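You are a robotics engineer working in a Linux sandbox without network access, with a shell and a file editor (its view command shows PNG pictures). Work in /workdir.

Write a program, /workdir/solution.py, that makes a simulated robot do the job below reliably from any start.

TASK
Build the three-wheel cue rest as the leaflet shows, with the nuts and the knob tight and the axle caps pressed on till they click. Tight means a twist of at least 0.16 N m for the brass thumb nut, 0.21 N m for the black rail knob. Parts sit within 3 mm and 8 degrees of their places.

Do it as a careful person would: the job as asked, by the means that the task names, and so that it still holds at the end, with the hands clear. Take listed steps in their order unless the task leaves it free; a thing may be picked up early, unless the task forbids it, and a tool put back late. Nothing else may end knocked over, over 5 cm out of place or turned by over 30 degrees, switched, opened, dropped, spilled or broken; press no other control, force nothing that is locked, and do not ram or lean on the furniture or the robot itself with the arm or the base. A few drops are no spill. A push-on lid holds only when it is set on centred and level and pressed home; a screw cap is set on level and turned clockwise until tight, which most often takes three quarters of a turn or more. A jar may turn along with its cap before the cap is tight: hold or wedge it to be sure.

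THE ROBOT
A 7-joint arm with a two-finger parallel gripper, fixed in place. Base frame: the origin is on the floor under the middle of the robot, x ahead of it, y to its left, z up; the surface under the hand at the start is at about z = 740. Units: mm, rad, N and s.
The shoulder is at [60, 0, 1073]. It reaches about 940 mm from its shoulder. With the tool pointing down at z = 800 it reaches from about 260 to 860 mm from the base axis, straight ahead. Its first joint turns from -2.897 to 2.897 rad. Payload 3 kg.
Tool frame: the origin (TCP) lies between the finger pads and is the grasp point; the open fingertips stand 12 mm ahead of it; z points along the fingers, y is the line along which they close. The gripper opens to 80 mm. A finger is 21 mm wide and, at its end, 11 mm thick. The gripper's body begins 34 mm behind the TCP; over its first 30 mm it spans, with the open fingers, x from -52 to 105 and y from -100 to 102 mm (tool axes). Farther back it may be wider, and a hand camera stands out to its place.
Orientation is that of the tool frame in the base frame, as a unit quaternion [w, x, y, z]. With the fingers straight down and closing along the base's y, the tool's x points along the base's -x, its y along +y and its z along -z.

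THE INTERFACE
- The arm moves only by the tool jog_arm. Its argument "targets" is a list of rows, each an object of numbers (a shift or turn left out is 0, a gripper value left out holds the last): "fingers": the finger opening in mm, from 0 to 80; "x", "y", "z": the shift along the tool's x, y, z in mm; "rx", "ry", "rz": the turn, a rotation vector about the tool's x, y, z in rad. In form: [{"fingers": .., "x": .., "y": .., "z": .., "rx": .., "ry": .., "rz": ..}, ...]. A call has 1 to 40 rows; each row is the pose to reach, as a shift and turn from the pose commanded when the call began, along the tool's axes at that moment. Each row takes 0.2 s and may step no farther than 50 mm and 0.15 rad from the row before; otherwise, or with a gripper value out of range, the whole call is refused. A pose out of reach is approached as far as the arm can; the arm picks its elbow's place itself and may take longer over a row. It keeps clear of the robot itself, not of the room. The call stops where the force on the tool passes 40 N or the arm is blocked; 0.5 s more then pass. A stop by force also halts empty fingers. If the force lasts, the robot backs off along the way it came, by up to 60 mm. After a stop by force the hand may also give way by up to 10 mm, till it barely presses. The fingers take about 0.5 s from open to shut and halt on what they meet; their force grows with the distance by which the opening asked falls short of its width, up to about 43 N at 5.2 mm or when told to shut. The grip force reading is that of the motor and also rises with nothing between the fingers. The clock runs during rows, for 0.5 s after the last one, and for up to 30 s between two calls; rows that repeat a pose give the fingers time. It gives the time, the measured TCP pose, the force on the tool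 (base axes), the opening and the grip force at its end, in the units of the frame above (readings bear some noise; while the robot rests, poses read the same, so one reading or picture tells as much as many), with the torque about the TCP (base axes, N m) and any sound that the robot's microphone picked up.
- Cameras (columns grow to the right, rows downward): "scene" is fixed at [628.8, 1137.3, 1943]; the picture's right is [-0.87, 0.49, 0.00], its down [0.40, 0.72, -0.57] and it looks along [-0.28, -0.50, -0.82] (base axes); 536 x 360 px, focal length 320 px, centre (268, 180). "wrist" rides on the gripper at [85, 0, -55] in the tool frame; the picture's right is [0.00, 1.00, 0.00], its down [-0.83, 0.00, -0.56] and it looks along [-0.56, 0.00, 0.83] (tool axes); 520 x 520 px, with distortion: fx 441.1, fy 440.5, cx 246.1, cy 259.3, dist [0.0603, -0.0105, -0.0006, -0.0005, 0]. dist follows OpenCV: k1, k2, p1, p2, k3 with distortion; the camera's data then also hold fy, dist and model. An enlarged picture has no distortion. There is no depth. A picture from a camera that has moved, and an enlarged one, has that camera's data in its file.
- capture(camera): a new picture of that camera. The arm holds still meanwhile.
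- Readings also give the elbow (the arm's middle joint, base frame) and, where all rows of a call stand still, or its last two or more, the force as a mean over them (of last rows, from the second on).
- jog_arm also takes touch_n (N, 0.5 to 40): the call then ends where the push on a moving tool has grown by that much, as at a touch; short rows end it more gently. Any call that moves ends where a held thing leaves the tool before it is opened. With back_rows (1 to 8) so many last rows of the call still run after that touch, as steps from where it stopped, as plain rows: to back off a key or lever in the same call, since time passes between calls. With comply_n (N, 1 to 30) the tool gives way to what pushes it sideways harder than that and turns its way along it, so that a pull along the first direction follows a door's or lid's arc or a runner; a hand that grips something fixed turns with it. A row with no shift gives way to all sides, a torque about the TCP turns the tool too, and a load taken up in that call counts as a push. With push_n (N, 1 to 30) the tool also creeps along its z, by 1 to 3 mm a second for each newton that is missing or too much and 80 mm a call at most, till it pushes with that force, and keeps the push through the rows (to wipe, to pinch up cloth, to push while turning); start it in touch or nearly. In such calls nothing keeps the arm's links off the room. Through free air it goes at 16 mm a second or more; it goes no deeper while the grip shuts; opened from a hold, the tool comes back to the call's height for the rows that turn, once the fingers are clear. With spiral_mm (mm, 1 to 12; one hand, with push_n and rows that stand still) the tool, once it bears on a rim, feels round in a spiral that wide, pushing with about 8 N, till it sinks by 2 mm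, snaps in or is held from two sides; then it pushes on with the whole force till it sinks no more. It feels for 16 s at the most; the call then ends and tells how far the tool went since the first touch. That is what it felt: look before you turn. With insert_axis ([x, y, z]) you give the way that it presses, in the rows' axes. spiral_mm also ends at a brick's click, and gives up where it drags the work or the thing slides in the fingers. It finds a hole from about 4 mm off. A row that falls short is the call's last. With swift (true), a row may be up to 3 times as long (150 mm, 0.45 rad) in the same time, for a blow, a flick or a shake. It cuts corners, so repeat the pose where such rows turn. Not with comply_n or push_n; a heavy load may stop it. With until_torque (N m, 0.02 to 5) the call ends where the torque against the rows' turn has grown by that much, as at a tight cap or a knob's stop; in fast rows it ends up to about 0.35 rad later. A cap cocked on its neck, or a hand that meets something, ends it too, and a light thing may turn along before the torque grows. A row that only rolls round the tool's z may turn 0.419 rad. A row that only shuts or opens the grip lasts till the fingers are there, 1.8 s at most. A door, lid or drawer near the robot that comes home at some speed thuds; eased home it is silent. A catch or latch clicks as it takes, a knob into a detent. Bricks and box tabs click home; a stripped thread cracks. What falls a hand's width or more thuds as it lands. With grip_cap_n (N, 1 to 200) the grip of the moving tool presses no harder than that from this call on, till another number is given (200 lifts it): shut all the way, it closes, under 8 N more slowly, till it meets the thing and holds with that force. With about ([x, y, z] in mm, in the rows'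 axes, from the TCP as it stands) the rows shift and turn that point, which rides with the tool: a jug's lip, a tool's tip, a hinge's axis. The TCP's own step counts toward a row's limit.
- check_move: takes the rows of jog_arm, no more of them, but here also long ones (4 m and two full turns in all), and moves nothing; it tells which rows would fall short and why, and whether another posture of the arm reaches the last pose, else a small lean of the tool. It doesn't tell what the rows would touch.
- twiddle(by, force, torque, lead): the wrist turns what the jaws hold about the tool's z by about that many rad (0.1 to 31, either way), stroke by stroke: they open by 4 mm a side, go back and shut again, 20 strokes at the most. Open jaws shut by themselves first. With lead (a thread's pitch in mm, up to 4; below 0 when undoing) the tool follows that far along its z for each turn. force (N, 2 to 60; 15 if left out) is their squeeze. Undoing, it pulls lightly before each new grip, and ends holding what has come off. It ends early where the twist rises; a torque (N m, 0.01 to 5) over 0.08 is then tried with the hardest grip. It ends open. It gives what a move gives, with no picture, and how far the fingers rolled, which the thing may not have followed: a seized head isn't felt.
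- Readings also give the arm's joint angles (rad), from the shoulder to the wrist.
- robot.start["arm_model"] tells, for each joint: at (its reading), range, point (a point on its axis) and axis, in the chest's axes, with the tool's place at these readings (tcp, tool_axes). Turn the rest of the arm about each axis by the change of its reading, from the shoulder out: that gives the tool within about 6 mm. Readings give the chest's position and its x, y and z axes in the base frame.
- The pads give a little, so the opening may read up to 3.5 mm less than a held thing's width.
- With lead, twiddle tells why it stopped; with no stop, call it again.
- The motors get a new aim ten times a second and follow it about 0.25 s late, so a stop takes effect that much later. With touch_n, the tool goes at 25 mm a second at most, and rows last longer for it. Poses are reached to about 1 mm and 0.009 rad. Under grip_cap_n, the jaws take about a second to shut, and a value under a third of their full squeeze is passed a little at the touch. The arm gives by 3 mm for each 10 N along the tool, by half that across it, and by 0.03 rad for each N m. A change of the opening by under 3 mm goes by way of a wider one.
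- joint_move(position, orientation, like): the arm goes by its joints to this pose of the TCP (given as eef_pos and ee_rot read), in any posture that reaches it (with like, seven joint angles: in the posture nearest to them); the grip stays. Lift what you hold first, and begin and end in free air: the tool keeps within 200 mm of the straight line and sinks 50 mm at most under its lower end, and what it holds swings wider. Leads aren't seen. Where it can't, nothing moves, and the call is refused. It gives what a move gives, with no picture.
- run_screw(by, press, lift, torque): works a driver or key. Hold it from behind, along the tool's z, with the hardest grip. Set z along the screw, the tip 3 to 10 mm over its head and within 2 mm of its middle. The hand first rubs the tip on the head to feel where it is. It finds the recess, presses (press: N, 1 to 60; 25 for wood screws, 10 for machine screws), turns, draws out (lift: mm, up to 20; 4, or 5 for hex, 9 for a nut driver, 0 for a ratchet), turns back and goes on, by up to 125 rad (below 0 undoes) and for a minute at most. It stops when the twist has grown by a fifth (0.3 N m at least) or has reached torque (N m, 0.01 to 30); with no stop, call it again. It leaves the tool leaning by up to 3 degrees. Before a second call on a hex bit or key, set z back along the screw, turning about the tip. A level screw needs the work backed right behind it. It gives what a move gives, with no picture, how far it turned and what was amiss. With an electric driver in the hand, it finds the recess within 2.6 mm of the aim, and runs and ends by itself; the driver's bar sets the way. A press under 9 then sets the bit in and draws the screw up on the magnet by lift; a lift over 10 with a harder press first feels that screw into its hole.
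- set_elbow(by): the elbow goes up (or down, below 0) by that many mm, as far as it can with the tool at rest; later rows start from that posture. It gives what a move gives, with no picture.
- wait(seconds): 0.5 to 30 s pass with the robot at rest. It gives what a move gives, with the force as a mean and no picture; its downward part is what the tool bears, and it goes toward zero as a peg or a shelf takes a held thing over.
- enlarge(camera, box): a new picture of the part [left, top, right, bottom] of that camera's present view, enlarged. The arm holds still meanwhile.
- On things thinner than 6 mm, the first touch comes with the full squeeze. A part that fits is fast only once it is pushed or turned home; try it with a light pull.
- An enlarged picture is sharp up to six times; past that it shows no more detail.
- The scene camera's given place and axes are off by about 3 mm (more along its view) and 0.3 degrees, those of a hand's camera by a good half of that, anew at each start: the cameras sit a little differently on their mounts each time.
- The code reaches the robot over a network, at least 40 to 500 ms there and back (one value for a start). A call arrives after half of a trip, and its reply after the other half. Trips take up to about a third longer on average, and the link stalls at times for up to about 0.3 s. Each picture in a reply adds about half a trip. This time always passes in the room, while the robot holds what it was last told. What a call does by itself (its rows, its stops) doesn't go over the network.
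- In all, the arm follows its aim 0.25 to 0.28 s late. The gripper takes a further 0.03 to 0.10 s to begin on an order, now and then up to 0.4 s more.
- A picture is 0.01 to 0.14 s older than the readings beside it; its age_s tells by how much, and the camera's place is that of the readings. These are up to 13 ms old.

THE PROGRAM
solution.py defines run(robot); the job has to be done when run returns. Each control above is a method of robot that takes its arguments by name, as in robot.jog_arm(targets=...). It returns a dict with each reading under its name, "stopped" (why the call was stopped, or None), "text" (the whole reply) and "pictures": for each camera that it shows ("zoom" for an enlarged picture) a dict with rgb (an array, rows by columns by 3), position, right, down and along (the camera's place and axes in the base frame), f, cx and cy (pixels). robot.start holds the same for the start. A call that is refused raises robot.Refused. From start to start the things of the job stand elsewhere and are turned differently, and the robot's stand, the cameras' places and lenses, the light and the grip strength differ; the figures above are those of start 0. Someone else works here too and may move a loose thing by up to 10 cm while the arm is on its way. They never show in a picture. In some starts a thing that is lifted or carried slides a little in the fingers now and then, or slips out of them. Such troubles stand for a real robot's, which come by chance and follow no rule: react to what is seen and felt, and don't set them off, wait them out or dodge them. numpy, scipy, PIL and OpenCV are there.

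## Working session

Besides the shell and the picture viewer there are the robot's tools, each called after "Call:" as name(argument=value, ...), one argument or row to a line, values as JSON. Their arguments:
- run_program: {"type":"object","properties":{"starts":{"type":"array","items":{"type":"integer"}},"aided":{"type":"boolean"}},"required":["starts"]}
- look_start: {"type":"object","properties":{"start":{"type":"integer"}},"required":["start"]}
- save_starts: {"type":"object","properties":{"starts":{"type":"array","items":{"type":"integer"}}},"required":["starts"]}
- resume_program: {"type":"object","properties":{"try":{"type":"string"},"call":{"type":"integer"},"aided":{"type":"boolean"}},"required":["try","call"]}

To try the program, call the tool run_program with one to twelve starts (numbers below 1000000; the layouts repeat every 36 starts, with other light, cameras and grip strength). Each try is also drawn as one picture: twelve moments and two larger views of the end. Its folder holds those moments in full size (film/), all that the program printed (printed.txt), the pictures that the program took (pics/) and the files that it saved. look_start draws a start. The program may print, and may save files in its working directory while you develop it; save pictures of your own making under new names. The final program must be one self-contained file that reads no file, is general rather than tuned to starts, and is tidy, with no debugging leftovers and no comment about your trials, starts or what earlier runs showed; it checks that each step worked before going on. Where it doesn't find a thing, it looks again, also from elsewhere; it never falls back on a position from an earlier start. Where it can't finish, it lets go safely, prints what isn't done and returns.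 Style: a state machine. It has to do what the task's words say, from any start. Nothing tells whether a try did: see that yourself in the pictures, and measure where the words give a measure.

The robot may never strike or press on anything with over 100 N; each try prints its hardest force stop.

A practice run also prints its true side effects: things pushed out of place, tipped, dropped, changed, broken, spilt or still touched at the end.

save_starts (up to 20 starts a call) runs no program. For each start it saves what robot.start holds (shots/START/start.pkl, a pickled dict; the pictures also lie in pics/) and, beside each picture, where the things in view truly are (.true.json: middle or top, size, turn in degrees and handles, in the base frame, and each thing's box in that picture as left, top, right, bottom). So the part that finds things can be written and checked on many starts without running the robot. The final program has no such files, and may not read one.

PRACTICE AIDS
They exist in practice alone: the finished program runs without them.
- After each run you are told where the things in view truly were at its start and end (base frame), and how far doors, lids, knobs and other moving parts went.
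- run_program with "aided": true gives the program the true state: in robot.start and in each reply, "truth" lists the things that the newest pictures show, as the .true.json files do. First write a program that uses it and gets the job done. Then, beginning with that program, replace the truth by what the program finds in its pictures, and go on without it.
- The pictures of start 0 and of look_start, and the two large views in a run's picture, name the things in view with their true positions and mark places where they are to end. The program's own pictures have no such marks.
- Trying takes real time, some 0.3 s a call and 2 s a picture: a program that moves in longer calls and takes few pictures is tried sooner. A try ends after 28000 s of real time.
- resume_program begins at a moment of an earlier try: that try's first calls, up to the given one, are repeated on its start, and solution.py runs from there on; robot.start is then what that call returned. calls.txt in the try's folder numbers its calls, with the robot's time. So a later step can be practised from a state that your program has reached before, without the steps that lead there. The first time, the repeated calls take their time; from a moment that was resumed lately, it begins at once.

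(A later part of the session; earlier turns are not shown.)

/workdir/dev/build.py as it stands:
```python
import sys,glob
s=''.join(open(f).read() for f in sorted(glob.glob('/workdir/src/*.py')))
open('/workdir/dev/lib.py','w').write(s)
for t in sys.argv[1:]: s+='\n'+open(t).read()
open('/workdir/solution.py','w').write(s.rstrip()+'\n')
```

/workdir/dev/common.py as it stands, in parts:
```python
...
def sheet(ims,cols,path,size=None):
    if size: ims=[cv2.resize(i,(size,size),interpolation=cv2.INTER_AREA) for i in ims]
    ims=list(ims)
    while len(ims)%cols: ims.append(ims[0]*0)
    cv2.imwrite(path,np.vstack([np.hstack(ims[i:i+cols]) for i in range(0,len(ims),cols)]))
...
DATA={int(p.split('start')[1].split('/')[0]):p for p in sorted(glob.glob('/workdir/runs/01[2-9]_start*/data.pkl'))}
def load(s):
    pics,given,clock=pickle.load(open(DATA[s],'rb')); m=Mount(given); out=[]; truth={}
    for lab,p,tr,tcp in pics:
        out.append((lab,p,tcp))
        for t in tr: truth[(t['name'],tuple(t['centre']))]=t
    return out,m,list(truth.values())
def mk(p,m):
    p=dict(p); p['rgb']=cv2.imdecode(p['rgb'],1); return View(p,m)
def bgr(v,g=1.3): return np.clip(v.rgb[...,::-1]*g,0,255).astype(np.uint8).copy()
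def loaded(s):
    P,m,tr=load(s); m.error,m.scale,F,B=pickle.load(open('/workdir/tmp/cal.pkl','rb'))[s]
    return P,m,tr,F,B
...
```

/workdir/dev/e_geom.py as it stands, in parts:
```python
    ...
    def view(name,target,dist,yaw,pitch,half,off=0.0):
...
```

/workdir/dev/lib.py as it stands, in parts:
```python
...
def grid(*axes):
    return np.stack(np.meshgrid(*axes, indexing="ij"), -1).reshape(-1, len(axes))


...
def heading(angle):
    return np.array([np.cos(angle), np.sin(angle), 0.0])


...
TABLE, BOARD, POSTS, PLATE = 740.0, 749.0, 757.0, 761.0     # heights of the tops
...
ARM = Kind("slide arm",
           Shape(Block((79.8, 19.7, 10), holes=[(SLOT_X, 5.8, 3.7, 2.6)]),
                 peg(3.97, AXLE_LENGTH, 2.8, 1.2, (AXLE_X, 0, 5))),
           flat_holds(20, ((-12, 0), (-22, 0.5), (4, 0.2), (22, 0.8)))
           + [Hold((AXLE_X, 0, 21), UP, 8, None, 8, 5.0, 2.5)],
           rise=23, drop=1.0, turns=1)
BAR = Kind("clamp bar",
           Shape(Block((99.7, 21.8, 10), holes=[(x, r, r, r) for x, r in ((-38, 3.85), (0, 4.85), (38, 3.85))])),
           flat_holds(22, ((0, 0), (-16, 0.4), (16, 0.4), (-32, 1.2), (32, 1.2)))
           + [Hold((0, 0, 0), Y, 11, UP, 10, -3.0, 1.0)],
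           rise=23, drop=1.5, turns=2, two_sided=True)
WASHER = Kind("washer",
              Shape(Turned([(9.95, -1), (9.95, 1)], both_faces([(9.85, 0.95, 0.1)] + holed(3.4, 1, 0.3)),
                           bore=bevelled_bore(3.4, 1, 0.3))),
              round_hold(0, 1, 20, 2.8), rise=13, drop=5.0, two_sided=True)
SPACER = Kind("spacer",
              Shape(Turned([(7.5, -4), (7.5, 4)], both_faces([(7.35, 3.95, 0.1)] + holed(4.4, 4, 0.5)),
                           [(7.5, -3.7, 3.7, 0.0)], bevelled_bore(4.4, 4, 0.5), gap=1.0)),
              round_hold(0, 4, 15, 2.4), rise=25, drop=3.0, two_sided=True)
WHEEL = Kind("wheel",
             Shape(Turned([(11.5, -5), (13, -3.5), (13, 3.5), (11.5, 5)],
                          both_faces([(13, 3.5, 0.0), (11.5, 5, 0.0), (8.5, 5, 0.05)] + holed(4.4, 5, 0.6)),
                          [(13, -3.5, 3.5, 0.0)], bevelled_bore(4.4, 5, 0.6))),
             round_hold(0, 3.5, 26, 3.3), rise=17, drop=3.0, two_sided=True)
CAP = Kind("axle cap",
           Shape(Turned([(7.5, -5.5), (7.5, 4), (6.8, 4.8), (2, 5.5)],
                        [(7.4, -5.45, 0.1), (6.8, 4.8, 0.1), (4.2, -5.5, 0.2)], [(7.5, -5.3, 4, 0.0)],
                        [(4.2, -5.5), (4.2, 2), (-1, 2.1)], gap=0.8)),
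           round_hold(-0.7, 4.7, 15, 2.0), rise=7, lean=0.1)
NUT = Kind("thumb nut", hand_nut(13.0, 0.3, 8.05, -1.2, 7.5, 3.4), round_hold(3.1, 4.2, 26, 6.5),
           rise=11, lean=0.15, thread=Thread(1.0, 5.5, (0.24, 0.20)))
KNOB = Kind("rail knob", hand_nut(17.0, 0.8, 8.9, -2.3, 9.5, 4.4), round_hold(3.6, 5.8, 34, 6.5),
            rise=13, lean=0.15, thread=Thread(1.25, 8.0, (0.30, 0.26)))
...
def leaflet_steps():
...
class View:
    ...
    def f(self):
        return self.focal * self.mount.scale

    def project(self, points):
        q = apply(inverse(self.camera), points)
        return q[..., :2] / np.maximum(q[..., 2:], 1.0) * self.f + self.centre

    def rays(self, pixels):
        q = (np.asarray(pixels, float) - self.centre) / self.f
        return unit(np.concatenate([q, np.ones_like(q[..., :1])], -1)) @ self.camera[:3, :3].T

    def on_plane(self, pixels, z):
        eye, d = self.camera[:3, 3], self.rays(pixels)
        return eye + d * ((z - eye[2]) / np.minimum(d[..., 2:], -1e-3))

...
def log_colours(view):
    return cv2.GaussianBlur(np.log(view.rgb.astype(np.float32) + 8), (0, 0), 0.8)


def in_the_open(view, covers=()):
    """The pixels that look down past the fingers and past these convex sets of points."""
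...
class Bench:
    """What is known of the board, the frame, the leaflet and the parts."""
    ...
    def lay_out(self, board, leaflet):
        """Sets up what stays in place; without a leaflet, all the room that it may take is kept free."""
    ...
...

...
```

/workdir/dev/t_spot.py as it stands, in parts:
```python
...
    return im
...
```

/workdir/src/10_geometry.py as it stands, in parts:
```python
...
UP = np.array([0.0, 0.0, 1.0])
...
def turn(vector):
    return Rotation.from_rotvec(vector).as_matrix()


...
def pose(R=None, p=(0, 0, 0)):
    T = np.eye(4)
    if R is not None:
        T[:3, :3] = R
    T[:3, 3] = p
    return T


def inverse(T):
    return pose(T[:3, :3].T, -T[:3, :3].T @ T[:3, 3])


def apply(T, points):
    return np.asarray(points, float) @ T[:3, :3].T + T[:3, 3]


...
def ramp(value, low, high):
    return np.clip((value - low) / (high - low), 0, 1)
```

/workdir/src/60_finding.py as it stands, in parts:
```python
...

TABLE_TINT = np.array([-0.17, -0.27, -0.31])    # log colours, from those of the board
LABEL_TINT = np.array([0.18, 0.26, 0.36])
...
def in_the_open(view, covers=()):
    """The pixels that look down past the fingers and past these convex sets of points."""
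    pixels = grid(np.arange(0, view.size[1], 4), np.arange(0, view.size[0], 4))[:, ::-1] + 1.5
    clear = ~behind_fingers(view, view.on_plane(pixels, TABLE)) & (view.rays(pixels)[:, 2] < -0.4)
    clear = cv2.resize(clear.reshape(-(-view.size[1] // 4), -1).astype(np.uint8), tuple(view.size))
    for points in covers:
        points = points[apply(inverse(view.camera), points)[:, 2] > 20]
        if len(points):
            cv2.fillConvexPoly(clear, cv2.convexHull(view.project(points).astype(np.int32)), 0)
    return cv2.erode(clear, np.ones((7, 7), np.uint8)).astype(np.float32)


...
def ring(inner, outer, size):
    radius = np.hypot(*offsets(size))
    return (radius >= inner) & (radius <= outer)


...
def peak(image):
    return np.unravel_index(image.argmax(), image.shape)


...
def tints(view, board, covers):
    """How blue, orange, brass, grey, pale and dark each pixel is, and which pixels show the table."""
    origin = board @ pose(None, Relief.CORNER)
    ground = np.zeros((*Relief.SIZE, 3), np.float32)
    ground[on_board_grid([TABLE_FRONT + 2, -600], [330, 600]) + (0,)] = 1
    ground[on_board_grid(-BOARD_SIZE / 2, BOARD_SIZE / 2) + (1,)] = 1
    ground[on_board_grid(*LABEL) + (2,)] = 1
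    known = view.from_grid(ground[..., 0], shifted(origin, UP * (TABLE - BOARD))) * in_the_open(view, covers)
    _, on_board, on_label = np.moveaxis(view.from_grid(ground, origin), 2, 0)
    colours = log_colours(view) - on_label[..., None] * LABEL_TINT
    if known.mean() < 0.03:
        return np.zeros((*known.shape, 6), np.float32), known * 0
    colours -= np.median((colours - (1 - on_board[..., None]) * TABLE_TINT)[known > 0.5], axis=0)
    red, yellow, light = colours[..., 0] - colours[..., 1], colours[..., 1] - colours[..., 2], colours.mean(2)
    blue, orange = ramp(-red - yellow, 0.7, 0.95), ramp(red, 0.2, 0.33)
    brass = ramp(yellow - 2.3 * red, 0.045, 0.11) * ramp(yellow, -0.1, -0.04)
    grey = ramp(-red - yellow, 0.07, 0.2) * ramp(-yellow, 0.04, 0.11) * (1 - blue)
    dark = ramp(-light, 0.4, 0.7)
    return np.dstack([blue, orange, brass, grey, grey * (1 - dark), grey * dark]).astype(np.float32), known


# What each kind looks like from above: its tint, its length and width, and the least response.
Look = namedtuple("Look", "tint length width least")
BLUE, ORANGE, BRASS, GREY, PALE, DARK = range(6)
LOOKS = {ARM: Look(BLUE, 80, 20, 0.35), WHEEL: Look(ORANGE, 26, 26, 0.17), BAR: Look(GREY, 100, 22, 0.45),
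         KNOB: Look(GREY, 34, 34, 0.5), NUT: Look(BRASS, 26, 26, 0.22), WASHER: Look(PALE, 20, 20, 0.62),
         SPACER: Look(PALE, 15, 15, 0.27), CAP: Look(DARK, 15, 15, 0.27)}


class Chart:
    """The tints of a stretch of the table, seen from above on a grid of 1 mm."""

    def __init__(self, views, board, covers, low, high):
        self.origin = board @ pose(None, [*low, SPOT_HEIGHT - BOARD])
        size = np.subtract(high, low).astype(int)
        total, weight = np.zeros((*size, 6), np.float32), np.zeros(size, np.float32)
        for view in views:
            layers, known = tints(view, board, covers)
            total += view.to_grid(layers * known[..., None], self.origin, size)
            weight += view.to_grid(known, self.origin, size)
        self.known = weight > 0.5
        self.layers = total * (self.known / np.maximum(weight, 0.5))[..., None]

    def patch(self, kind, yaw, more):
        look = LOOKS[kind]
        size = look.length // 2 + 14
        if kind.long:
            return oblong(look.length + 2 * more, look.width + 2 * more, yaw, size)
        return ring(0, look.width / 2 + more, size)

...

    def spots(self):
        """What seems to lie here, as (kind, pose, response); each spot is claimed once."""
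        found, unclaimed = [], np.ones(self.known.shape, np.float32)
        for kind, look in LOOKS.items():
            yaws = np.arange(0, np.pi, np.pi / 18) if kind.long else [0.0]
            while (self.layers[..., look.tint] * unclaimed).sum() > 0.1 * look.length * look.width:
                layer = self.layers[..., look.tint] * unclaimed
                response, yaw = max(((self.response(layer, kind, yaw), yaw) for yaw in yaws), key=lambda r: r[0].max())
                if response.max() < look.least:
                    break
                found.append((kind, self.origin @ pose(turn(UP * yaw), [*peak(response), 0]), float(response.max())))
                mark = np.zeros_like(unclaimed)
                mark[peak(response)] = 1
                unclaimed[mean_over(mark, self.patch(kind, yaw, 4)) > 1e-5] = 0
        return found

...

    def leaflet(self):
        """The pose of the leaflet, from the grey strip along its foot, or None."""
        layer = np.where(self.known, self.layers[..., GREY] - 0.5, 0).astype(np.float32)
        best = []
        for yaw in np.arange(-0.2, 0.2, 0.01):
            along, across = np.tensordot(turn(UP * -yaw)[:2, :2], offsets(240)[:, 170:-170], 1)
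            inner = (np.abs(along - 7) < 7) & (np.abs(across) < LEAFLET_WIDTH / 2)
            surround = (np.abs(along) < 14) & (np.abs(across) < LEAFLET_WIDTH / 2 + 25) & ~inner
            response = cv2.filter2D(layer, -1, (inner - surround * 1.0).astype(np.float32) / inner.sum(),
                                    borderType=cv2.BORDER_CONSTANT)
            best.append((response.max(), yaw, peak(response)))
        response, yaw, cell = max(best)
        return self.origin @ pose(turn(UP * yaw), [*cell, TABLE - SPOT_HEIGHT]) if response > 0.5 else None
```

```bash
        slope = grid(np.arange(-3, 220, 0.7), np.arange(-half, half, 0.7), [0])
        slope[:, 2] = np.minimum((slope[:, 0] + 3) * LEAFLET_HEIGHT / LEAFLET_DEPTH, LEAFLET_HEIGHT + 5)
        slope = apply(leaflet, slope)
        self.leaflet = slope[::53]
        height = np.full(Relief.SIZE, TABLE, np.float32)
        height[on_board_grid(-BOARD_SIZE / 2, BOARD_SIZE / 2 + 1)] = BOARD
        self.ground = Relief(board, height).plus(slope, apply(board, FITTINGS.surface))
        self.skyline = Relief(board, np.maximum(self.ground.height, self.TRAVEL))

    def seat(self, step):
        return self.frame @ (step.base.fitted @ step.seat if step.base else step.seat)

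    def fitted(self, but=None):
        """The parts on the frame, each as its shape and pose."""
        return [(s.kind.shape, self.frame @ s.fitted) for s in self.steps if s.fitted is not None and s is not but]

    def relief(self, but=None):
        return self.ground.plus(*[apply(T, shape.surface) for shape, T in [(FRAME, self.frame)] + self.fitted()],
                                *[part.points() for part in self.loose if part is not but])

    def covers(self):
        plate, *rest = FRAME.bodies
        return ([self.leaflet] + [apply(self.frame, body.surface()[::3]) for body in FRAME.bodies[:6]]
                + [apply(T, shape.surface[::3]) for shape, T in self.fitted()])

    def notice(self, views, around=None):
        """Brings the loose parts up to date with the views: all over the table, or around one place."""
        low, high, weight = self.LOW, self.HIGH, 1.0
        if around is not None:
            middle = apply(inverse(self.board), around)[:2].round()
            low, high, weight = middle - 140, middle + 140, 2.0
        chart = Chart(views, self.board, self.covers(), low, high)
        self.loose = [part for part in self.loose if not chart.is_bare(part.pose[:3, 3])]
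        for kind, T, response in chart.spots():
            self.add_spot(kind, T, response * weight, chart.shows_all(kind, T))
E
cat >> dev/common.py <<'E'
def mk(p,m,op=80):
    p=dict(p); p['rgb']=cv2.imdecode(p['rgb'],1); return View(p,m,op)
KINDS=dict(arm=ARM,bar=BAR,washer=WASHER,spacer=SPACER,wheel=WHEEL,cap=CAP,nut=NUT,knob=KNOB)
def KIND(n):
    for k,v in KINDS.items():
        if n.endswith(k): return v
E
cat > dev/t_spot.py <<'E'
import sys
sys.path.insert(0,'/workdir/dev')
from common import *
from multiprocessing import Pool
cv2.setNumThreads(1)
def show(ch,spots):
    L=ch.layers; im=np.zeros(L.shape[:2]+(3,))+ch.known[...,None]*50
    for i,c in ((0,(255,90,0)),(1,(0,110,255)),(2,(0,255,255)),(4,(255,255,255)),(5,(200,0,200))): im+=L[...,i,None]*c
    im=np.clip(im,0,255).astype(np.uint8)
    for k,T,r in spots:
        q=apply(inverse(ch.origin),T[:3,3]); cv2.putText(im,k.name.split()[-1][:3]+'%d'%(r*100),(int(q[1])+12,int(q[0])),0,.35,(0,255,0))
    return im
def one(s):
    P,m,tr,F,B=loaded(s); t0=time.time()
    b=Bench(F,leaflet_steps()); vs=[mk(p,m) for l,p,t in P if l[0]=='survey' and p['f']>500]
    b.board=B
    ch=Chart(vs,B,[],(140,-400),(300,400)); Lf=ch.leaflet()
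    lt=[t for t in tr if 'leaflet' in t['name']]; msg=''
    if Lf is not None:
        q=inverse(B)@Lf; msg=f'leaf {q[:2,3].round()} {np.degrees(bearing(q[:3,0])):.1f}'
        if lt:
            T=pose(turn(UP*np.radians(lt[0]['yaw']+90)),lt[0]['centre'])@pose(None,[-96.5,0,0]); d=inverse(T)@Lf; msg+=f' err {d[:2,3].round(1)} {np.degrees(bearing(d[:3,0])):.1f}'
    b.lay_out(B,Lf); t1=time.time()
    ch=Chart(vs,B,b.covers(),b.LOW,b.HIGH); sp=ch.spots(); t2=time.time()
    parts=[t for t in tr if KIND(t['name'])]; used=set(); res=[]
    for t in parts:
        d=[np.hypot(*(T[:2,3]-t['centre'][:2])) for k,T,r in sp]; i=int(np.argmin(d))
        if d[i]>10: msg+=f"\n   MISS {t['name']} {apply(inverse(B),t['centre']).round()} {d[i]:.0f}"; continue
        used.add(i); res.append((KIND(t['name']).name,sp[i][0].name,sp[i][2],d[i]))
        if sp[i][0] is not KIND(t['name']): msg+=f"\n   {t['name']} as {sp[i][0].name} {sp[i][2]:.2f}"
    for i,(k,T,r) in enumerate(sp):
        if i not in used: msg+=f"\n   extra {k.name} {apply(inverse(B),T[:3,3]).round()} {r:.2f}"
    return f'{s} n={len(sp)} t={t1-t0:.1f}+{t2-t1:.1f} '+msg,show(ch,sp),res
if __name__=='__main__':
    R=Pool(2).map(one,[int(a) for a in sys.argv[1:]] or sorted(DATA))
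    for m,_,_ in R: print(m)
    for k in KINDS.values():
        r=np.array([x[2:] for _,_,res in R for x in res if x[0]==k.name==x[1]])
        if len(r): print(k.name,len(r),'resp min/med',r[:,0].min().round(2),np.median(r[:,0]).round(2),'dist max',r[:,1].max().round(1))
    pickle.dump([r[1] for r in R],open('/workdir/tmp/ims.pkl','wb'))
    cv2.imwrite('/workdir/tmp/a.jpg',np.vstack([r[1] for r in R[:3]]))
E
python3 dev/build.py && export OMP_NUM_THREADS=1 OPENBLAS_NUM_THREADS=1 && python3 dev/t_spot.py
```

```text
0 n=21 t=1.8+4.5 leaf [194. -99.] 2.9 err [-4.4 -0.4] -0.2
   white nylon spacer as washer 0.75
   black axle cap as spacer 0.30
   extra spacer [208. 269.   3.] 0.31
1 n=20 t=1.7+4.8 leaf [180.  80.] -0.6
   white nylon spacer as washer 0.65
   white nylon spacer as washer 0.72
   white nylon spacer as washer 0.69
   extra rail knob [ 223. -302.    3.] 0.97
   extra thumb nut [ -20. -286.    3.] 0.93
   extra axle cap [ -75. -267.    3.] 0.73
2 n=20 t=1.7+4.8 leaf [193. -26.] 3.4 err [-6.5  0.9] 0.5
   white nylon spacer as washer 0.71
   white nylon spacer as washer 0.83
   black axle cap as spacer 0.27
3 n=20 t=1.7+4.6 leaf [196. -55.] 2.3
   white nylon spacer as washer 0.68
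   black axle cap as spacer 0.30
4 n=20 t=1.8+5.8 leaf [185.  74.] 0.6
   white nylon spacer as washer 0.70
   white nylon spacer as washer 0.75
5 n=20 t=1.9+5.5 leaf [180.  14.] 1.7 err [-5.2 -2.2] 0.7
   white nylon spacer as washer 0.69
   white nylon spacer as washer 0.76
6 n=22 t=1.6+5.5 leaf [196.  10.] 2.9
   white nylon spacer as washer 0.76
   white nylon spacer as washer 0.64
   black axle cap as spacer 0.28
   extra rail knob [  99. -138.    3.] 0.88
   extra spacer [109. 260.   3.] 0.47
   extra spacer [-29. 359.   3.] 0.28
7 n=20 t=2.2+6.4 leaf [195.  -1.] -2.3
   white nylon spacer as washer 0.70
   black axle cap as spacer 0.33
   white nylon spacer as washer 0.82
   white nylon spacer as washer 0.71
   extra rail knob [ 119. -141.    3.] 0.86
   extra axle cap [ 147. -187.    3.] 0.88
8 n=20 t=2.3+5.5 leaf [192.  89.] -2.9 err [-5.  -0.4] 0.1
   white nylon spacer as washer 0.69
   white nylon spacer as washer 0.68
9 n=20 t=1.6+5.6 leaf [188. -52.] 2.3
   white nylon spacer as washer 0.73
   white nylon spacer as washer 0.75
   black axle cap as spacer 0.31
   extra rail knob [155. -75.   3.] 0.73
10 n=21 t=1.6+4.4 leaf [197.  10.] -0.6
   white nylon spacer as washer 0.77
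   white nylon spacer as washer 0.69
   extra rail knob [ -11. -255.    3.] 0.85
   extra spacer [126. 368.   3.] 0.31
11 n=20 t=1.6+5.8 leaf [189. -81.] 3.4 err [-4.8  3.3] -0.5
   white nylon spacer as washer 0.72
   white nylon spacer as washer 0.64
12 n=21 t=1.8+5.2 leaf [185. -86.] 0.6 err [-4.5 -1. ] -0.4
   white nylon spacer as washer 0.70
   white nylon spacer as washer 0.65
   white nylon spacer as washer 0.66
   black axle cap as spacer 0.29
   black axle cap as spacer 0.28
   black axle cap as spacer 0.32
   extra spacer [138. 290.   3.] 0.46
slide arm 39 resp min/med 0.79 0.9 dist max 8.0
clamp bar 13 resp min/med 0.6 0.84 dist max 5.5
washer 39 resp min/med 0.74 0.82 dist max 4.1
spacer 12 resp min/med 0.61 0.64 dist max 4.2
wheel 39 resp min/med 0.29 0.48 dist max 8.0
axle cap 28 resp min/med 0.63 0.75 dist max 4.5
thumb nut 38 resp min/med 0.34 0.91 dist max 8.0
rail knob 8 resp min/med 0.79 0.88 dist max 9.8
```

```bash
cd /workdir && python3 - <<'E'
import pickle,cv2,numpy as np
I=pickle.load(open('tmp/ims.pkl','rb'))
cv2.imwrite('tmp/a.jpg',np.vstack([I[i][:460] for i in (0,6,12)]))
E
```

```text
(no output)
```

View /workdir/tmp/a.jpg

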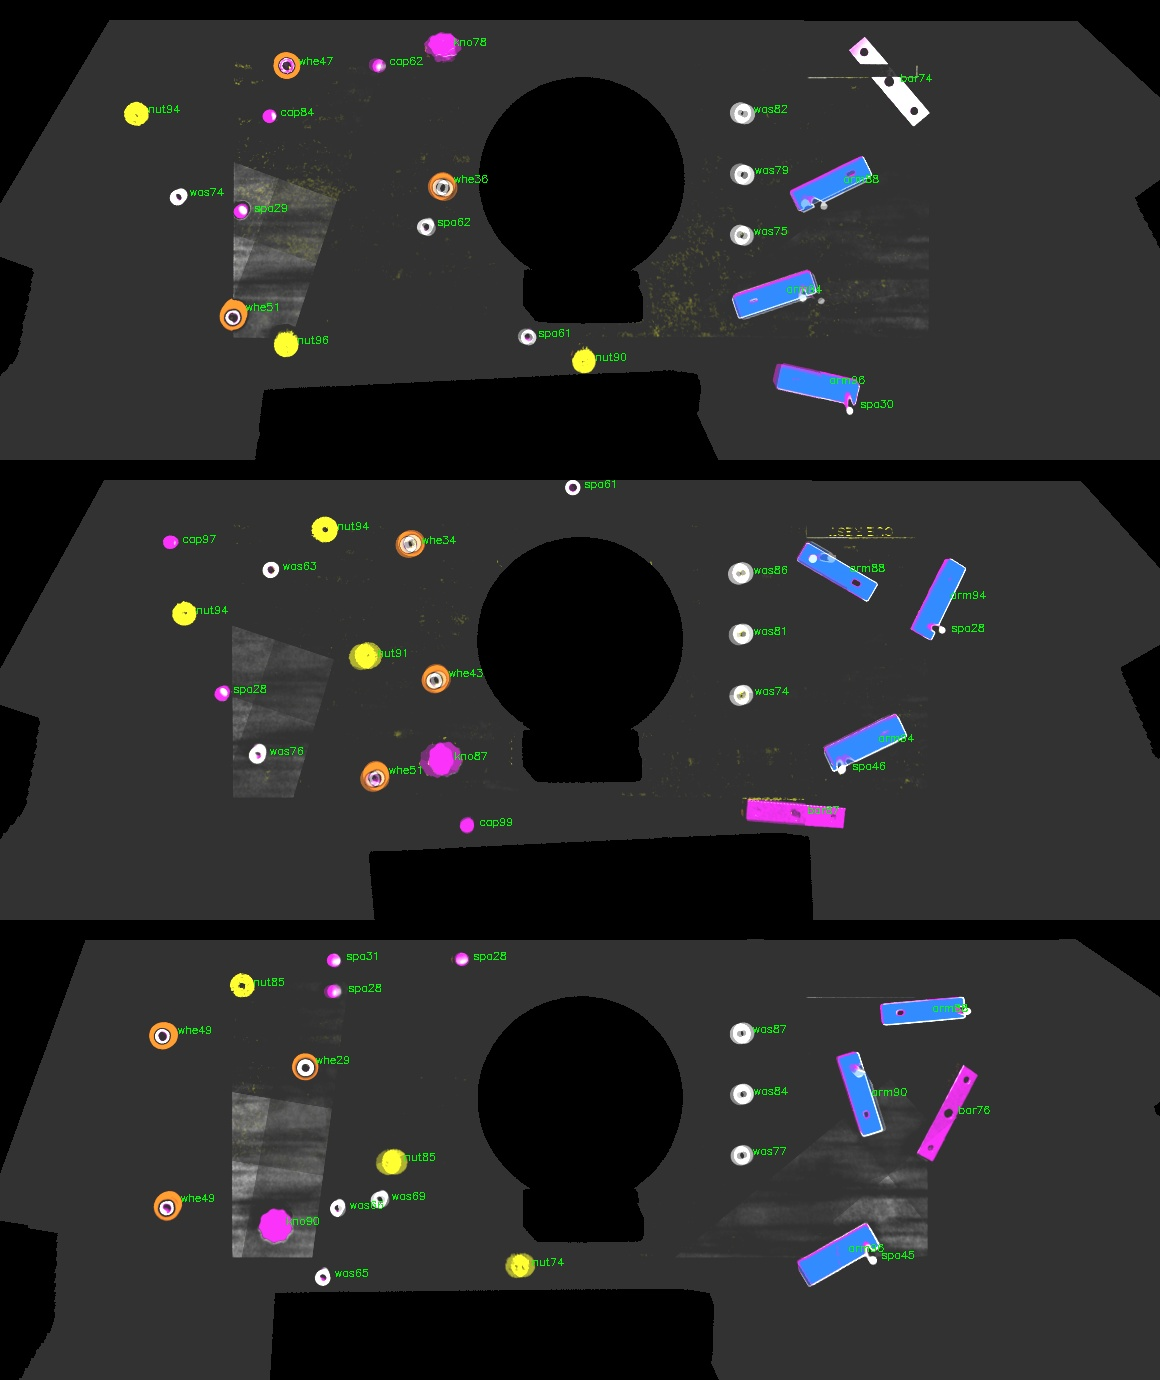

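```bash
cd /workdir && python3 - <<'E'
p='/workdir/src/60_finding.py'; s=open(p).read()
s=s.replace("TABLE_TINT = np.array([-0.17, -0.27, -0.31])","TABLE_TINT = np.array([-0.2, -0.31, -0.37])")
s=s.replace('''    if known.mean() < 0.03:
        return np.zeros((*known.shape, 6), np.float32), known * 0
    colours -= np.median((colours - (1 - on_board[..., None]) * TABLE_TINT)[known > 0.5], axis=0)
''','''    if (known * on_board).mean() > 0.06:
        colours -= np.median(colours[known * on_board > 0.5], axis=0)
    elif known.any():
        colours -= np.median((colours - (1 - on_board[..., None]) * TABLE_TINT)[known > 0], axis=0)
''')
s=s.replace('''"""How blue, orange, brass, grey, pale and dark each''','''"""How blue, orange, brass, grey and black each''')
s=s.replace('''    dark = ramp(-light, 0.4, 0.7)
    return np.dstack([blue, orange, brass, grey, grey * (1 - dark), grey * dark]).astype(np.float32), known
''','''    return np.dstack([blue, orange, brass, grey, grey * ramp(-light, 0.3, 0.6)]).astype(np.float32), known
''')
i=s.index('# What each kind looks'); j=s.index('class Chart')
s=s[:i]+'''# What each kind looks like from above: its tint, its length and width, and the least response.
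Look = namedtuple("Look", "tint length width least")
BLUE, ORANGE, BRASS, GREY, BLACK = range(5)
LOOKS = {ARM: Look(BLUE, 80, 20, 0.35), WHEEL: Look(ORANGE, 26, 26, 0.15), BAR: Look(GREY, 100, 22, 0.45),
         KNOB: Look(GREY, 34, 34, 0.52), NUT: Look(BRASS, 26, 26, 0.22), SPACER: Look(GREY, 15, 15, 0.35),
         WASHER: Look(GREY, 20, 20, 0.35), CAP: Look(BLACK, 15, 15, 0.35)}


'''+s[j:]
s=s.replace("np.zeros((*size, 6), np.float32)","np.zeros((*size, 5), np.float32)")
i=s.index('    def spots'); j=s.index('    def leaflet')
s=s[:i]+'''    def around(self, cell, mask):
        """The cells that the mask covers when it is centred on this one."""
        i, j = np.nonzero(mask) + (np.array(cell) - len(mask) // 2)[:, None]
        within = (i >= 0) & (j >= 0) & (i < self.known.shape[0]) & (j < self.known.shape[1])
        return i[within], j[within]

    def small_kind(self, cell):
        """Tells the small grey parts apart by their shade and size."""
        grey, black = self.layers[self.around(cell, ring(0, 13, 13))].sum(0)[[GREY, BLACK]]
        self.stats.append((grey, black))
        return CAP if black > 0.5 * grey else WASHER if grey > 275 else SPACER

    def spots(self):
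        """What seems to lie here, as (kind, pose, response, whether all of it is in view)."""
        self.stats = []
        found, layers = [], self.layers.copy()
        for kind in (ARM, WHEEL, BAR, KNOB, NUT, SPACER):
            look, yaws = LOOKS[kind], np.arange(0, np.pi, np.pi / 18) if kind.long else [0.0]
            while layers[..., look.tint].sum() > 0.1 * look.length * look.width:
                response, yaw = max(((self.response(layers[..., look.tint], kind, yaw), yaw) for yaw in yaws),
                                    key=lambda r: r[0].max())
                if response.max() < look.least:
                    break
                cell = peak(response)
                found.append((self.small_kind(cell) if kind is SPACER else kind,
                              self.origin @ pose(turn(UP * yaw), [*cell, 0]), float(response.max()),
                              self.shows(cell, self.patch(kind, yaw, 2))))
                layers[self.around(cell, self.patch(kind, yaw, 11 if kind is ARM else 6))] = 0
        return found

    def shows(self, cell, mask):
        return self.known[self.around(cell, mask)].sum() > 0.93 * mask.sum()

    def is_bare(self, place):
        """Whether the chart shows the table all round this place, with nothing on it."""
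        cell, near = np.round(apply(inverse(self.origin), place)[:2]).astype(int), ring(0, 11, 11)
        return self.shows(cell, near) and self.layers[self.around(cell, near)][:, :BLACK].sum() < 35

'''+s[j:]
open(p,'w').write(s)
p='/workdir/dev/t_spot.py'; s=open(p).read()
s=s.replace("((0,(255,90,0)),(1,(0,110,255)),(2,(0,255,255)),(4,(255,255,255)),(5,(200,0,200)))","((0,(255,90,0)),(1,(0,110,255)),(2,(0,255,255)),(3,(200,200,200)),(4,(0,-200,0)))").replace("k,T,r in","k,T,r,_ in").replace("(k,T,r) in","(k,T,r,_) in")
s=s.replace("    return f'{s} n=","    pickle.dump((B,Lf,[(k.name,T) for k,T,r,_ in sp]),open(f'/workdir/tmp/lay{s}.pkl','wb'))\n    return f'{s} n=")
s=s.replace("""as {sp[i][0].name} {sp[i][2]:.2f}\"""","""as {sp[i][0].name} {sp[i][2]:.2f} {np.round(ch.stats[i-len(sp)]) if len(sp)-i<=len(ch.stats) else ''}\"""")
open(p,'w').write(s)
E
cat > dev/t_spot2.py <<'E'
import sys
sys.path.insert(0,'/workdir/dev')
from common import *
from t_spot import show
from multiprocessing import Pool
cv2.setNumThreads(1)
def one(s):
    P,m,tr,F,B=loaded(s); B,Lf,sv=pickle.load(open(f'/workdir/tmp/lay{s}.pkl','rb'))
    b=Bench(F,leaflet_steps()); b.lay_out(B,Lf); cov=b.covers(); out=[]; ims=[]; st=[]
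    parts=[(KIND(t['name']).name,np.array(t['centre'])) for t in tr if KIND(t['name'])]
    parts+=[(k,T[:3,3]) for k,T in sv if min(np.hypot(*(T[:2,3]-c[:2])) for _,c in parts)>15]
    for l,p,t in P:
        if l[0]!='part' or p['f']>500: continue
        mid=apply(inverse(B),l[2])[:2].round(); t0=time.time()
        ch=Chart([mk(p,m)],B,cov,mid-140,mid+140); sp=ch.spots(); dt=time.time()-t0; bad=[]; hit=False
        for i,(k,T,r,whole) in enumerate(sp):
            d=[np.hypot(*(T[:2,3]-c[:2])) for _,c in parts]; j=int(np.argmin(d))
            tgt=np.allclose(parts[j][1],l[2]); 
            if d[j]<14 and tgt: hit=True
            if d[j]<14 and whole and len(sp)-i<=len(ch.stats): st.append((parts[j][0],tgt,*ch.stats[i-len(sp)]))
            if whole and (d[j]>14 or parts[j][0]!=k.name or (tgt and d[j]>9)): bad.append(f"{'TGT ' if tgt else ''}{parts[j][0]}>{k.name} d{d[j]:.0f} r{r:.2f}")
        if not hit: bad.append('MISSED '+l[1])
        for n,c in parts:
            if ch.is_bare(c): bad.append('BARE '+n)
        out.append((s,bad,dt))
        if bad and not all('washer>spacer' in x or 'spacer>washer' in x for x in bad): ims.append(np.hstack([show(ch,sp),cv2.resize(bgr(mk(p,m)),(280,280),interpolation=cv2.INTER_AREA)])); cv2.putText(ims[-1],str(s)+' '+bad[0],(2,12),0,.4,(255,255,0))
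    return out,ims,st
if __name__=='__main__':
    R=Pool(2).map(one,[int(a) for a in sys.argv[1:]] or sorted(DATA))
    o=[x for r in R for x in r[0]]; print(len(o),'views; time',np.mean([x[2] for x in o]))
    from collections import Counter
    print(Counter(b.split(' d')[0] for x in o for b in x[1]))
    for k in ('washer','spacer','axle cap'):
        a=np.array([x[2:] for r in R for x in r[2] if x[0]==k]); print(k,len(a),'area',np.percentile(a[:,0],[0,5,50,95,100]).round(),'black',np.percentile(a[:,1]/a[:,0],[0,5,50,95,100]).round(2))
    ims=[i for r in R for i in r[1]]; print(len(ims))
    if ims: sheet(ims[::max(1,len(ims)//15)][:15],3,'/workdir/tmp/a.jpg')
E
python3 dev/build.py && export OMP_NUM_THREADS=1 OPENBLAS_NUM_THREADS=1 && python3 dev/t_spot.py | grep -v "^[0-9]* n=20" ; python3 dev/t_spot2.py
```

```text
   wide steel washer as spacer 0.68 [255.   0.]
   extra rail knob [ 223. -302.    3.] 0.95
   extra thumb nut [ -20. -286.    3.] 0.95
   extra axle cap [ -75. -266.    3.] 0.91
   wide steel washer as spacer 0.69 [256.   1.]
3 n=21 t=1.4+5.0 leaf [196. -55.] 2.3
   wide steel washer as spacer 0.70 [270.   1.]
   extra thumb nut [ 80. 338.   3.] 0.32
   wide steel washer as spacer 0.70 [268.   1.]
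   wide steel washer as spacer 0.67 [260.   1.]
   extra rail knob [  99. -138.    3.] 0.87
   wide steel washer as spacer 0.70 [261.   0.]
   extra rail knob [ 119. -141.    3.] 0.85
   extra axle cap [ 147. -187.    3.] 0.86
   wide steel washer as spacer 0.68 [263.   1.]
   extra rail knob [156. -75.   3.] 0.70
   extra rail knob [ -11. -254.    3.] 0.86
11 n=24 t=1.5+3.3 leaf [189. -81.] 3.4 err [-4.8  3.3] -0.5
   wide steel washer as spacer 0.70 [266.   2.]
   rail clamp bar as axle cap 0.43 [191. 191.]
   extra axle cap [ 84. 299.   3.] 0.51
   extra axle cap [106. 295.   3.] 0.46
   extra axle cap [161. 279.   3.] 0.44
   extra axle cap [141. 281.   3.] 0.42
   wide steel washer as spacer 0.68 [245.   0.]
slide arm 39 resp min/med 0.79 0.91 dist max 7.1
clamp bar 12 resp min/med 0.53 0.75 dist max 3.6
washer 30 resp min/med 0.7 0.76 dist max 3.5
spacer 39 resp min/med 0.59 0.74 dist max 4.4
wheel 39 resp min/med 0.31 0.49 dist max 8.0
axle cap 37 resp min/med 0.77 0.93 dist max 3.9
thumb nut 38 resp min/med 0.33 0.89 dist max 7.6
rail knob 8 resp min/med 0.78 0.89 dist max 9.8
298 views; time 0.19574391121832316
Counter({'washer>spacer': 39, 'TGT washer>spacer': 9, 'thumb nut>wheel': 9, 'thumb nut>thumb nut': 7, 'clamp bar>axle cap': 6, 'wheel>wheel': 6, 'spacer>washer': 6, 'slide arm>spacer': 6, 'TGT rail knob>rail knob': 4, 'TGT slide arm>spacer': 3, 'TGT washer>axle cap': 2, 'slide arm>axle cap': 2, 'spacer>clamp bar': 2, 'rail knob>rail knob': 2, 'TGT clamp bar>clamp bar': 2, 'axle cap>wheel': 1, 'BARE thumb nut': 1, 'MISSED black rail knob': 1, 'TGT thumb nut>rail knob': 1, 'TGT slide arm>slide arm': 1, 'TGT clamp bar>washer': 1, 'clamp bar>spacer': 1, 'slide arm>slide arm': 1, 'BARE rail knob': 1})
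washer 98 area [141. 204. 274. 332. 380.] black [0.   0.   0.01 0.37 0.78]
spacer 128 area [126. 145. 191. 270. 316.] black [0.02 0.04 0.1  0.23 0.27]
axle cap 147 area [128. 137. 158. 186. 198.] black [0.5  0.71 0.99 1.   1.  ]
50
```

View /workdir/tmp/a.jpg

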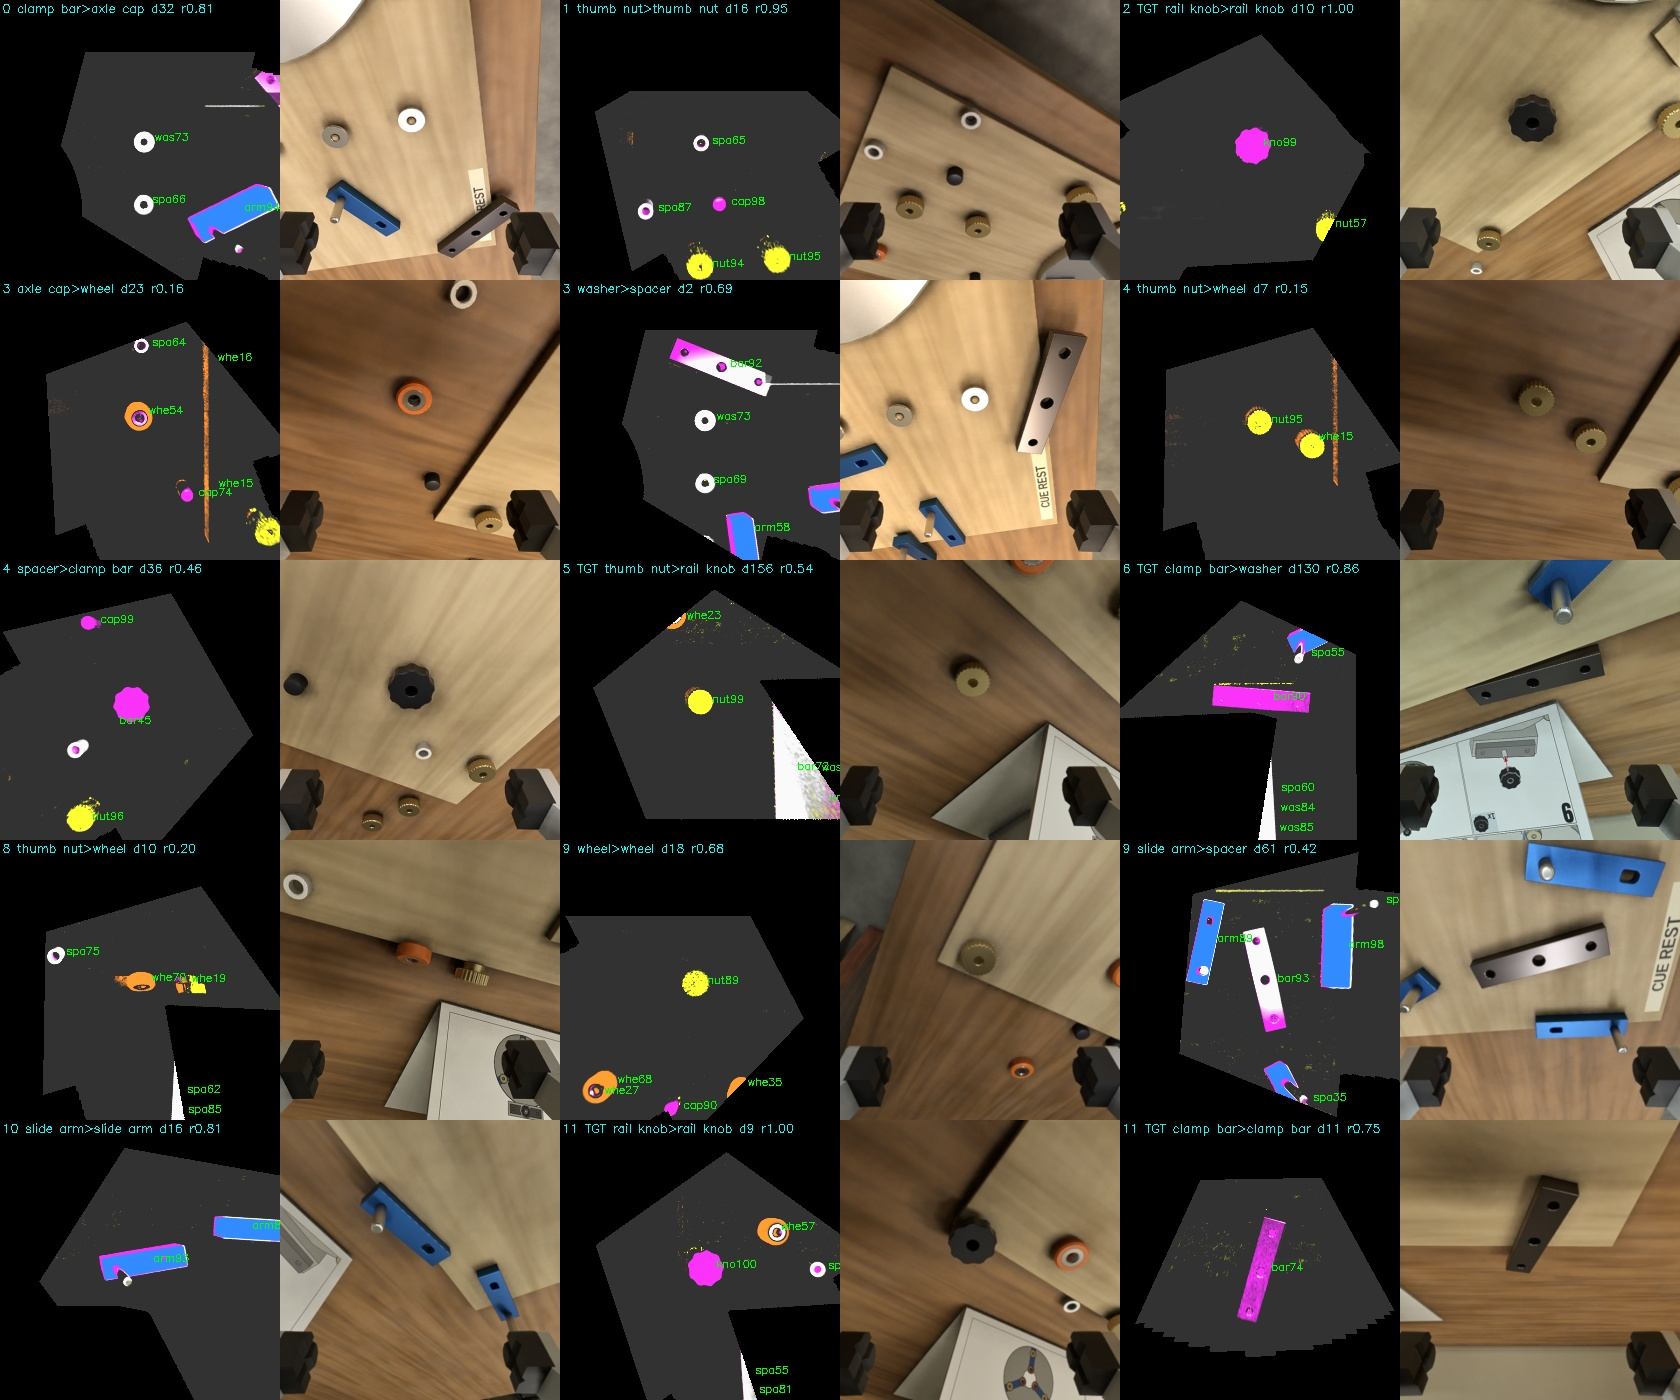

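```bash
cd /workdir && export OMP_NUM_THREADS=1 OPENBLAS_NUM_THREADS=1 && python3 - <<'E'
import sys
sys.path.insert(0,'/workdir/dev')
from common import *
# colour statistics (u,w,L) of bar / wheel / shadows relative to the board in each view
import lib
rows=[];sh=[];wh=[]
for s in sorted(DATA):
    P,m,tr,F,B=loaded(s)
    for l,p,t in P:
        if not(l[0]=='survey' and p['f']>500 or l[0]=='part' and p['f']<500): continue
        v=mk(p,m); c=log_colours(v); k=in_the_open(v)>0
        px=grid(np.arange(520),np.arange(520))[:,::-1]; q=apply(inverse(B),v.on_plane(px,749)).reshape(520,520,3)
        ob=(abs(q[...,0])<135)&(abs(q[...,1])<345)&(np.hypot(q[...,0]+22,q[...,1])>135)&k
        if ob.mean()<.06: continue
        c=c-np.median(c[ob],0); f=np.dstack([c[...,0]-c[...,1],c[...,1]-c[...,2],c.mean(2)])
        for t in tr:
            if 'bar' in t['name']:
                pts=np.array(t['centre'])+UP*4+heading(np.radians(t['yaw']))*np.r_[-28:-10:2,10:28:2][:,None]; u=v.project(pts)
                if v.shows(u).all() and k[u[:,1].astype(int),u[:,0].astype(int)].all(): rows.append((s,*np.median(f[u[:,1].astype(int),u[:,0].astype(int)],0)))
            if 'wheel' in t['name'] and t['tilt']<3:
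                pts=np.array(t['centre'])+UP*5+10.3*np.array([heading(a) for a in range(7)]); u=v.project(pts)
                if v.shows(u).all() and k[u[:,1].astype(int),u[:,0].astype(int)].all(): wh.append(np.median(f[u[:,1].astype(int),u[:,0].astype(int)],0))
        edge=(abs(abs(q[...,1])-353)<6)&(abs(q[...,0])<130)&k
        if edge.sum()>300:
            e=f[edge]; sh.append(np.median(e[e[:,0]>np.percentile(e[:,0],75)],0))
rows=np.array(rows); o=np.argsort(-rows[:,2]); print(rows[o][:14].round(2)); print('bar pct',np.percentile(rows[:,1:],[5,50,95],axis=0).round(2))
print('wheel',np.percentile(wh,[0,2,10,50,90],axis=0).round(2)); print('shadow',np.percentile(sh,[10,50,90,98],axis=0).round(2))
sh=np.array(sh); print(sh[(sh[:,0]>.2)&(sh[:,0]<.45)][::4].round(2))
E
```

```text
[[ 2.   -0.02 -0.07 -0.98]
 [11.   -0.04 -0.1  -1.  ]
 [ 2.   -0.02 -0.1  -0.96]
 [11.   -0.01 -0.12 -1.09]
 [ 7.   -0.03 -0.12 -0.79]
 [ 7.   -0.01 -0.12 -1.06]
 [ 2.   -0.03 -0.12 -1.2 ]
 [ 9.   -0.04 -0.13 -1.19]
 [12.   -0.03 -0.13 -0.71]
 [11.   -0.04 -0.13 -0.78]
 [ 7.   -0.02 -0.13 -1.12]
 [ 6.   -0.05 -0.13 -1.03]
 [ 7.   -0.02 -0.13 -0.98]
 [12.   -0.03 -0.14 -1.1 ]]
bar pct [[-0.07 -0.23 -1.2 ]
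 [-0.05 -0.17 -0.81]
 [-0.01 -0.12  0.14]]
wheel [[ 0.16  0.03 -1.01]
 [ 0.26  0.12 -0.65]
 [ 0.31  0.19 -0.51]
 [ 0.4   0.37 -0.26]
 [ 0.48  0.54 -0.1 ]]
shadow [[ 0.1   0.04 -1.62]
 [ 0.13  0.09 -0.55]
 [ 0.2   0.17 -0.26]
 [ 0.29  0.31 -0.18]]
[[ 0.4   0.44 -0.35]
 [ 0.22  0.17 -1.62]
 [ 0.26  0.33 -1.83]
 [ 0.27  0.29 -1.84]
 [ 0.22  0.27 -1.91]
 [ 0.2   0.13 -1.85]
 [ 0.29  0.35 -1.84]]
```

```bash
cd /workdir && python3 - <<'E'
p='/workdir/src/60_finding.py'; s=open(p).read()
s=s.replace('''    blue, orange = ramp(-red - yellow, 0.7, 0.95), ramp(red, 0.2, 0.33)
''','''    blue, orange = ramp(-red - yellow, 0.7, 0.95), ramp(red, 0.2, 0.33) * ramp(light, -1.3, -0.9)
''')
s=s.replace('''    grey = ramp(-red - yellow, 0.07, 0.2) * ramp(-yellow, 0.04, 0.11) * (1 - blue)
''','''    cool = 0.04 * ramp(-light, 0.5, 0.9) - yellow
    grey = ramp(1.5 * cool - red, 0.1, 0.24) * ramp(cool, 0.04, 0.11) * (1 - blue)
''')
s=s.replace("(view.rays(pixels)[:, 2] < -0.4)","(view.rays(pixels)[:, 2] < -0.62)")
s=s.replace("BAR: Look(GREY, 100, 22, 0.45)","BAR: Look(GREY, 100, 22, 0.52)").replace("Look(ORANGE, 26, 26, 0.15)","Look(ORANGE, 26, 26, 0.18)")
s=s.replace("WASHER if grey > 275","WASHER if grey > 245")
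open(p,'w').write(s)
p='/workdir/src/65_bench.py'; s=open(p).read()
s=s.replace("self.leaflet = slope[::53]","self.leaflet = np.vstack([slope[::53], slope[::53] * [1, 1, 0] + UP * TABLE])")
open(p,'w').write(s)
E
python3 dev/build.py && export OMP_NUM_THREADS=1 OPENBLAS_NUM_THREADS=1 && python3 dev/t_spot.py | grep -v "^[0-9]* n=20" ; python3 dev/t_spot2.py
```

```text
   extra rail knob [ 223. -302.    3.] 0.97
   extra thumb nut [ -20. -286.    3.] 0.95
   extra axle cap [ -75. -266.    3.] 0.95
3 n=21 t=1.8+4.0 leaf [196. -55.] 2.3
   extra thumb nut [ 80. 338.   3.] 0.32
   extra rail knob [  99. -138.    3.] 0.88
   extra rail knob [ 119. -141.    3.] 0.87
   extra axle cap [ 147. -186.    3.] 0.93
   extra rail knob [155. -75.   3.] 0.78
   extra rail knob [ -11. -255.    3.] 0.88
slide arm 39 resp min/med 0.79 0.91 dist max 7.1
clamp bar 13 resp min/med 0.62 0.86 dist max 4.8
washer 39 resp min/med 0.67 0.75 dist max 3.5
spacer 39 resp min/med 0.61 0.79 dist max 5.0
wheel 39 resp min/med 0.31 0.47 dist max 7.3
axle cap 37 resp min/med 0.86 0.96 dist max 3.9
thumb nut 38 resp min/med 0.33 0.89 dist max 7.6
rail knob 8 resp min/med 0.85 0.91 dist max 9.8
298 views; time 0.20962414165471224
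Counter({'spacer>washer': 14, 'washer>spacer': 13, 'slide arm>spacer': 5, 'TGT rail knob>rail knob': 4, 'clamp bar>rail knob': 4, 'TGT slide arm>spacer': 3, 'TGT washer>axle cap': 2, 'slide arm>axle cap': 2, 'MISSED rail clamp bar': 2, 'BARE thumb nut': 1, 'thumb nut>thumb nut': 1, 'MISSED brass thumb nut': 1, 'TGT slide arm>slide arm': 1, 'TGT slide arm>axle cap': 1, 'clamp bar>axle cap': 1, 'clamp bar>spacer': 1, 'axle cap>spacer': 1, 'TGT clamp bar>rail knob': 1, 'slide arm>thumb nut': 1})
washer 92 area [113. 215. 283. 337. 394.] black [0.   0.   0.01 0.36 0.78]
spacer 116 area [132. 156. 198. 268. 298.] black [0.02 0.05 0.13 0.28 0.31]
axle cap 135 area [142. 152. 174. 211. 221.] black [0.5  0.71 0.98 1.   1.  ]
28
```

```bash
cd /workdir && cat dev/e_screw.py | sed -n 1,40p | cut -c1-200; grep -h "" runs/012_start14/log.txt | grep -i "reach" | head -3 | cut -c1-400; python3 - <<'E'
import pickle
d=pickle.load(open('/workdir/shots/0/start.pkl','rb')); print({k:type(v).__name__ for k,v in d.items()})
E
```

```text
import time
LOG=open('log.txt','w')
np.set_printoptions(precision=2,suppress=True,linewidth=170)
t0=time.time()
def log(*a): print(round(time.time()-t0),*a,file=LOG,flush=True)
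def extra(o):
    std=('eef_pos','ee_rot','joint angles','elbow','chest','mean')
    return ' | '.join(l[:70] for l in o['text'].split('\n') if not l.startswith(std))
def run(robot):
    a=Arm(robot); P=a.pose[:3,3].copy(); az=bearing(P-SHOULDER)
    log(P,extra(a.reply))
    a.send([{'z':0}]*4,push_n=5); log('push',a.pose[:3,3],extra(a.reply))
    z=a.pose[2,3]; y=posture(a.pose)[0]
    def T(y,z): return pose(tool_axes(az+y),[P[0],P[1],z])
    def roll(y0,y1,z0,z1,step=.41):
        n=int(abs(y1-y0)/step)+1
        return [T(y0+(y1-y0)*s,z0+(z1-z0)*s) for s in np.arange(1,n+1)/n]
    def rows(y0,y1,dz,step=.41):
        n=int(abs(y1-y0)/step)+1
        return [{'rz':float((y0-y1)*s),'z':float(dz*s)} for s in np.arange(1,n+1)/n]
    for i in range(10):
        o=a.send(rows(y,-1.7,(y+1.7)/6.283),until_torque=.08); log('fwd',a.pose[:3,3],round(posture(a.pose)[0],2),extra(o))
        y=posture(a.pose)[0]
        if o['stopped']:
            for k in range(8):
                o=a.send([{'rz':.05},{'rz':.1},{'rz':.1}]); log('  more',a.pose[:3,3],round(posture(a.pose)[0],3),extra(o))
            break
        a.send([{'fingers':33}]); log('open',a.reply['clock'])
        o=a.send(rows(y,3.2,0)); y=3.2;log('back',a.pose[:3,3],round(posture(a.pose)[0],2),extra(o))
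        a.send([{'fingers':0}]); log('shut',extra(a.reply))
    a.send([{'fingers':33}]); o=robot.enlarge(camera='wrist',box=[126,300,366,520])
{'stopped': 'NoneType', 'text': 'str', 'clock': 'float', 'eef_pos': 'list', 'ee_rot': 'list', 'wrist_force': 'list', 'moment': 'list', 'grip_width': 'float', 'gripper_force': 'float', 'joint angles': 'list', 'elbow': 'list', 'chest position': 'list', 'chest axes': 'list', 'pictures': 'dict', 'arm_model': 'dict'}
```

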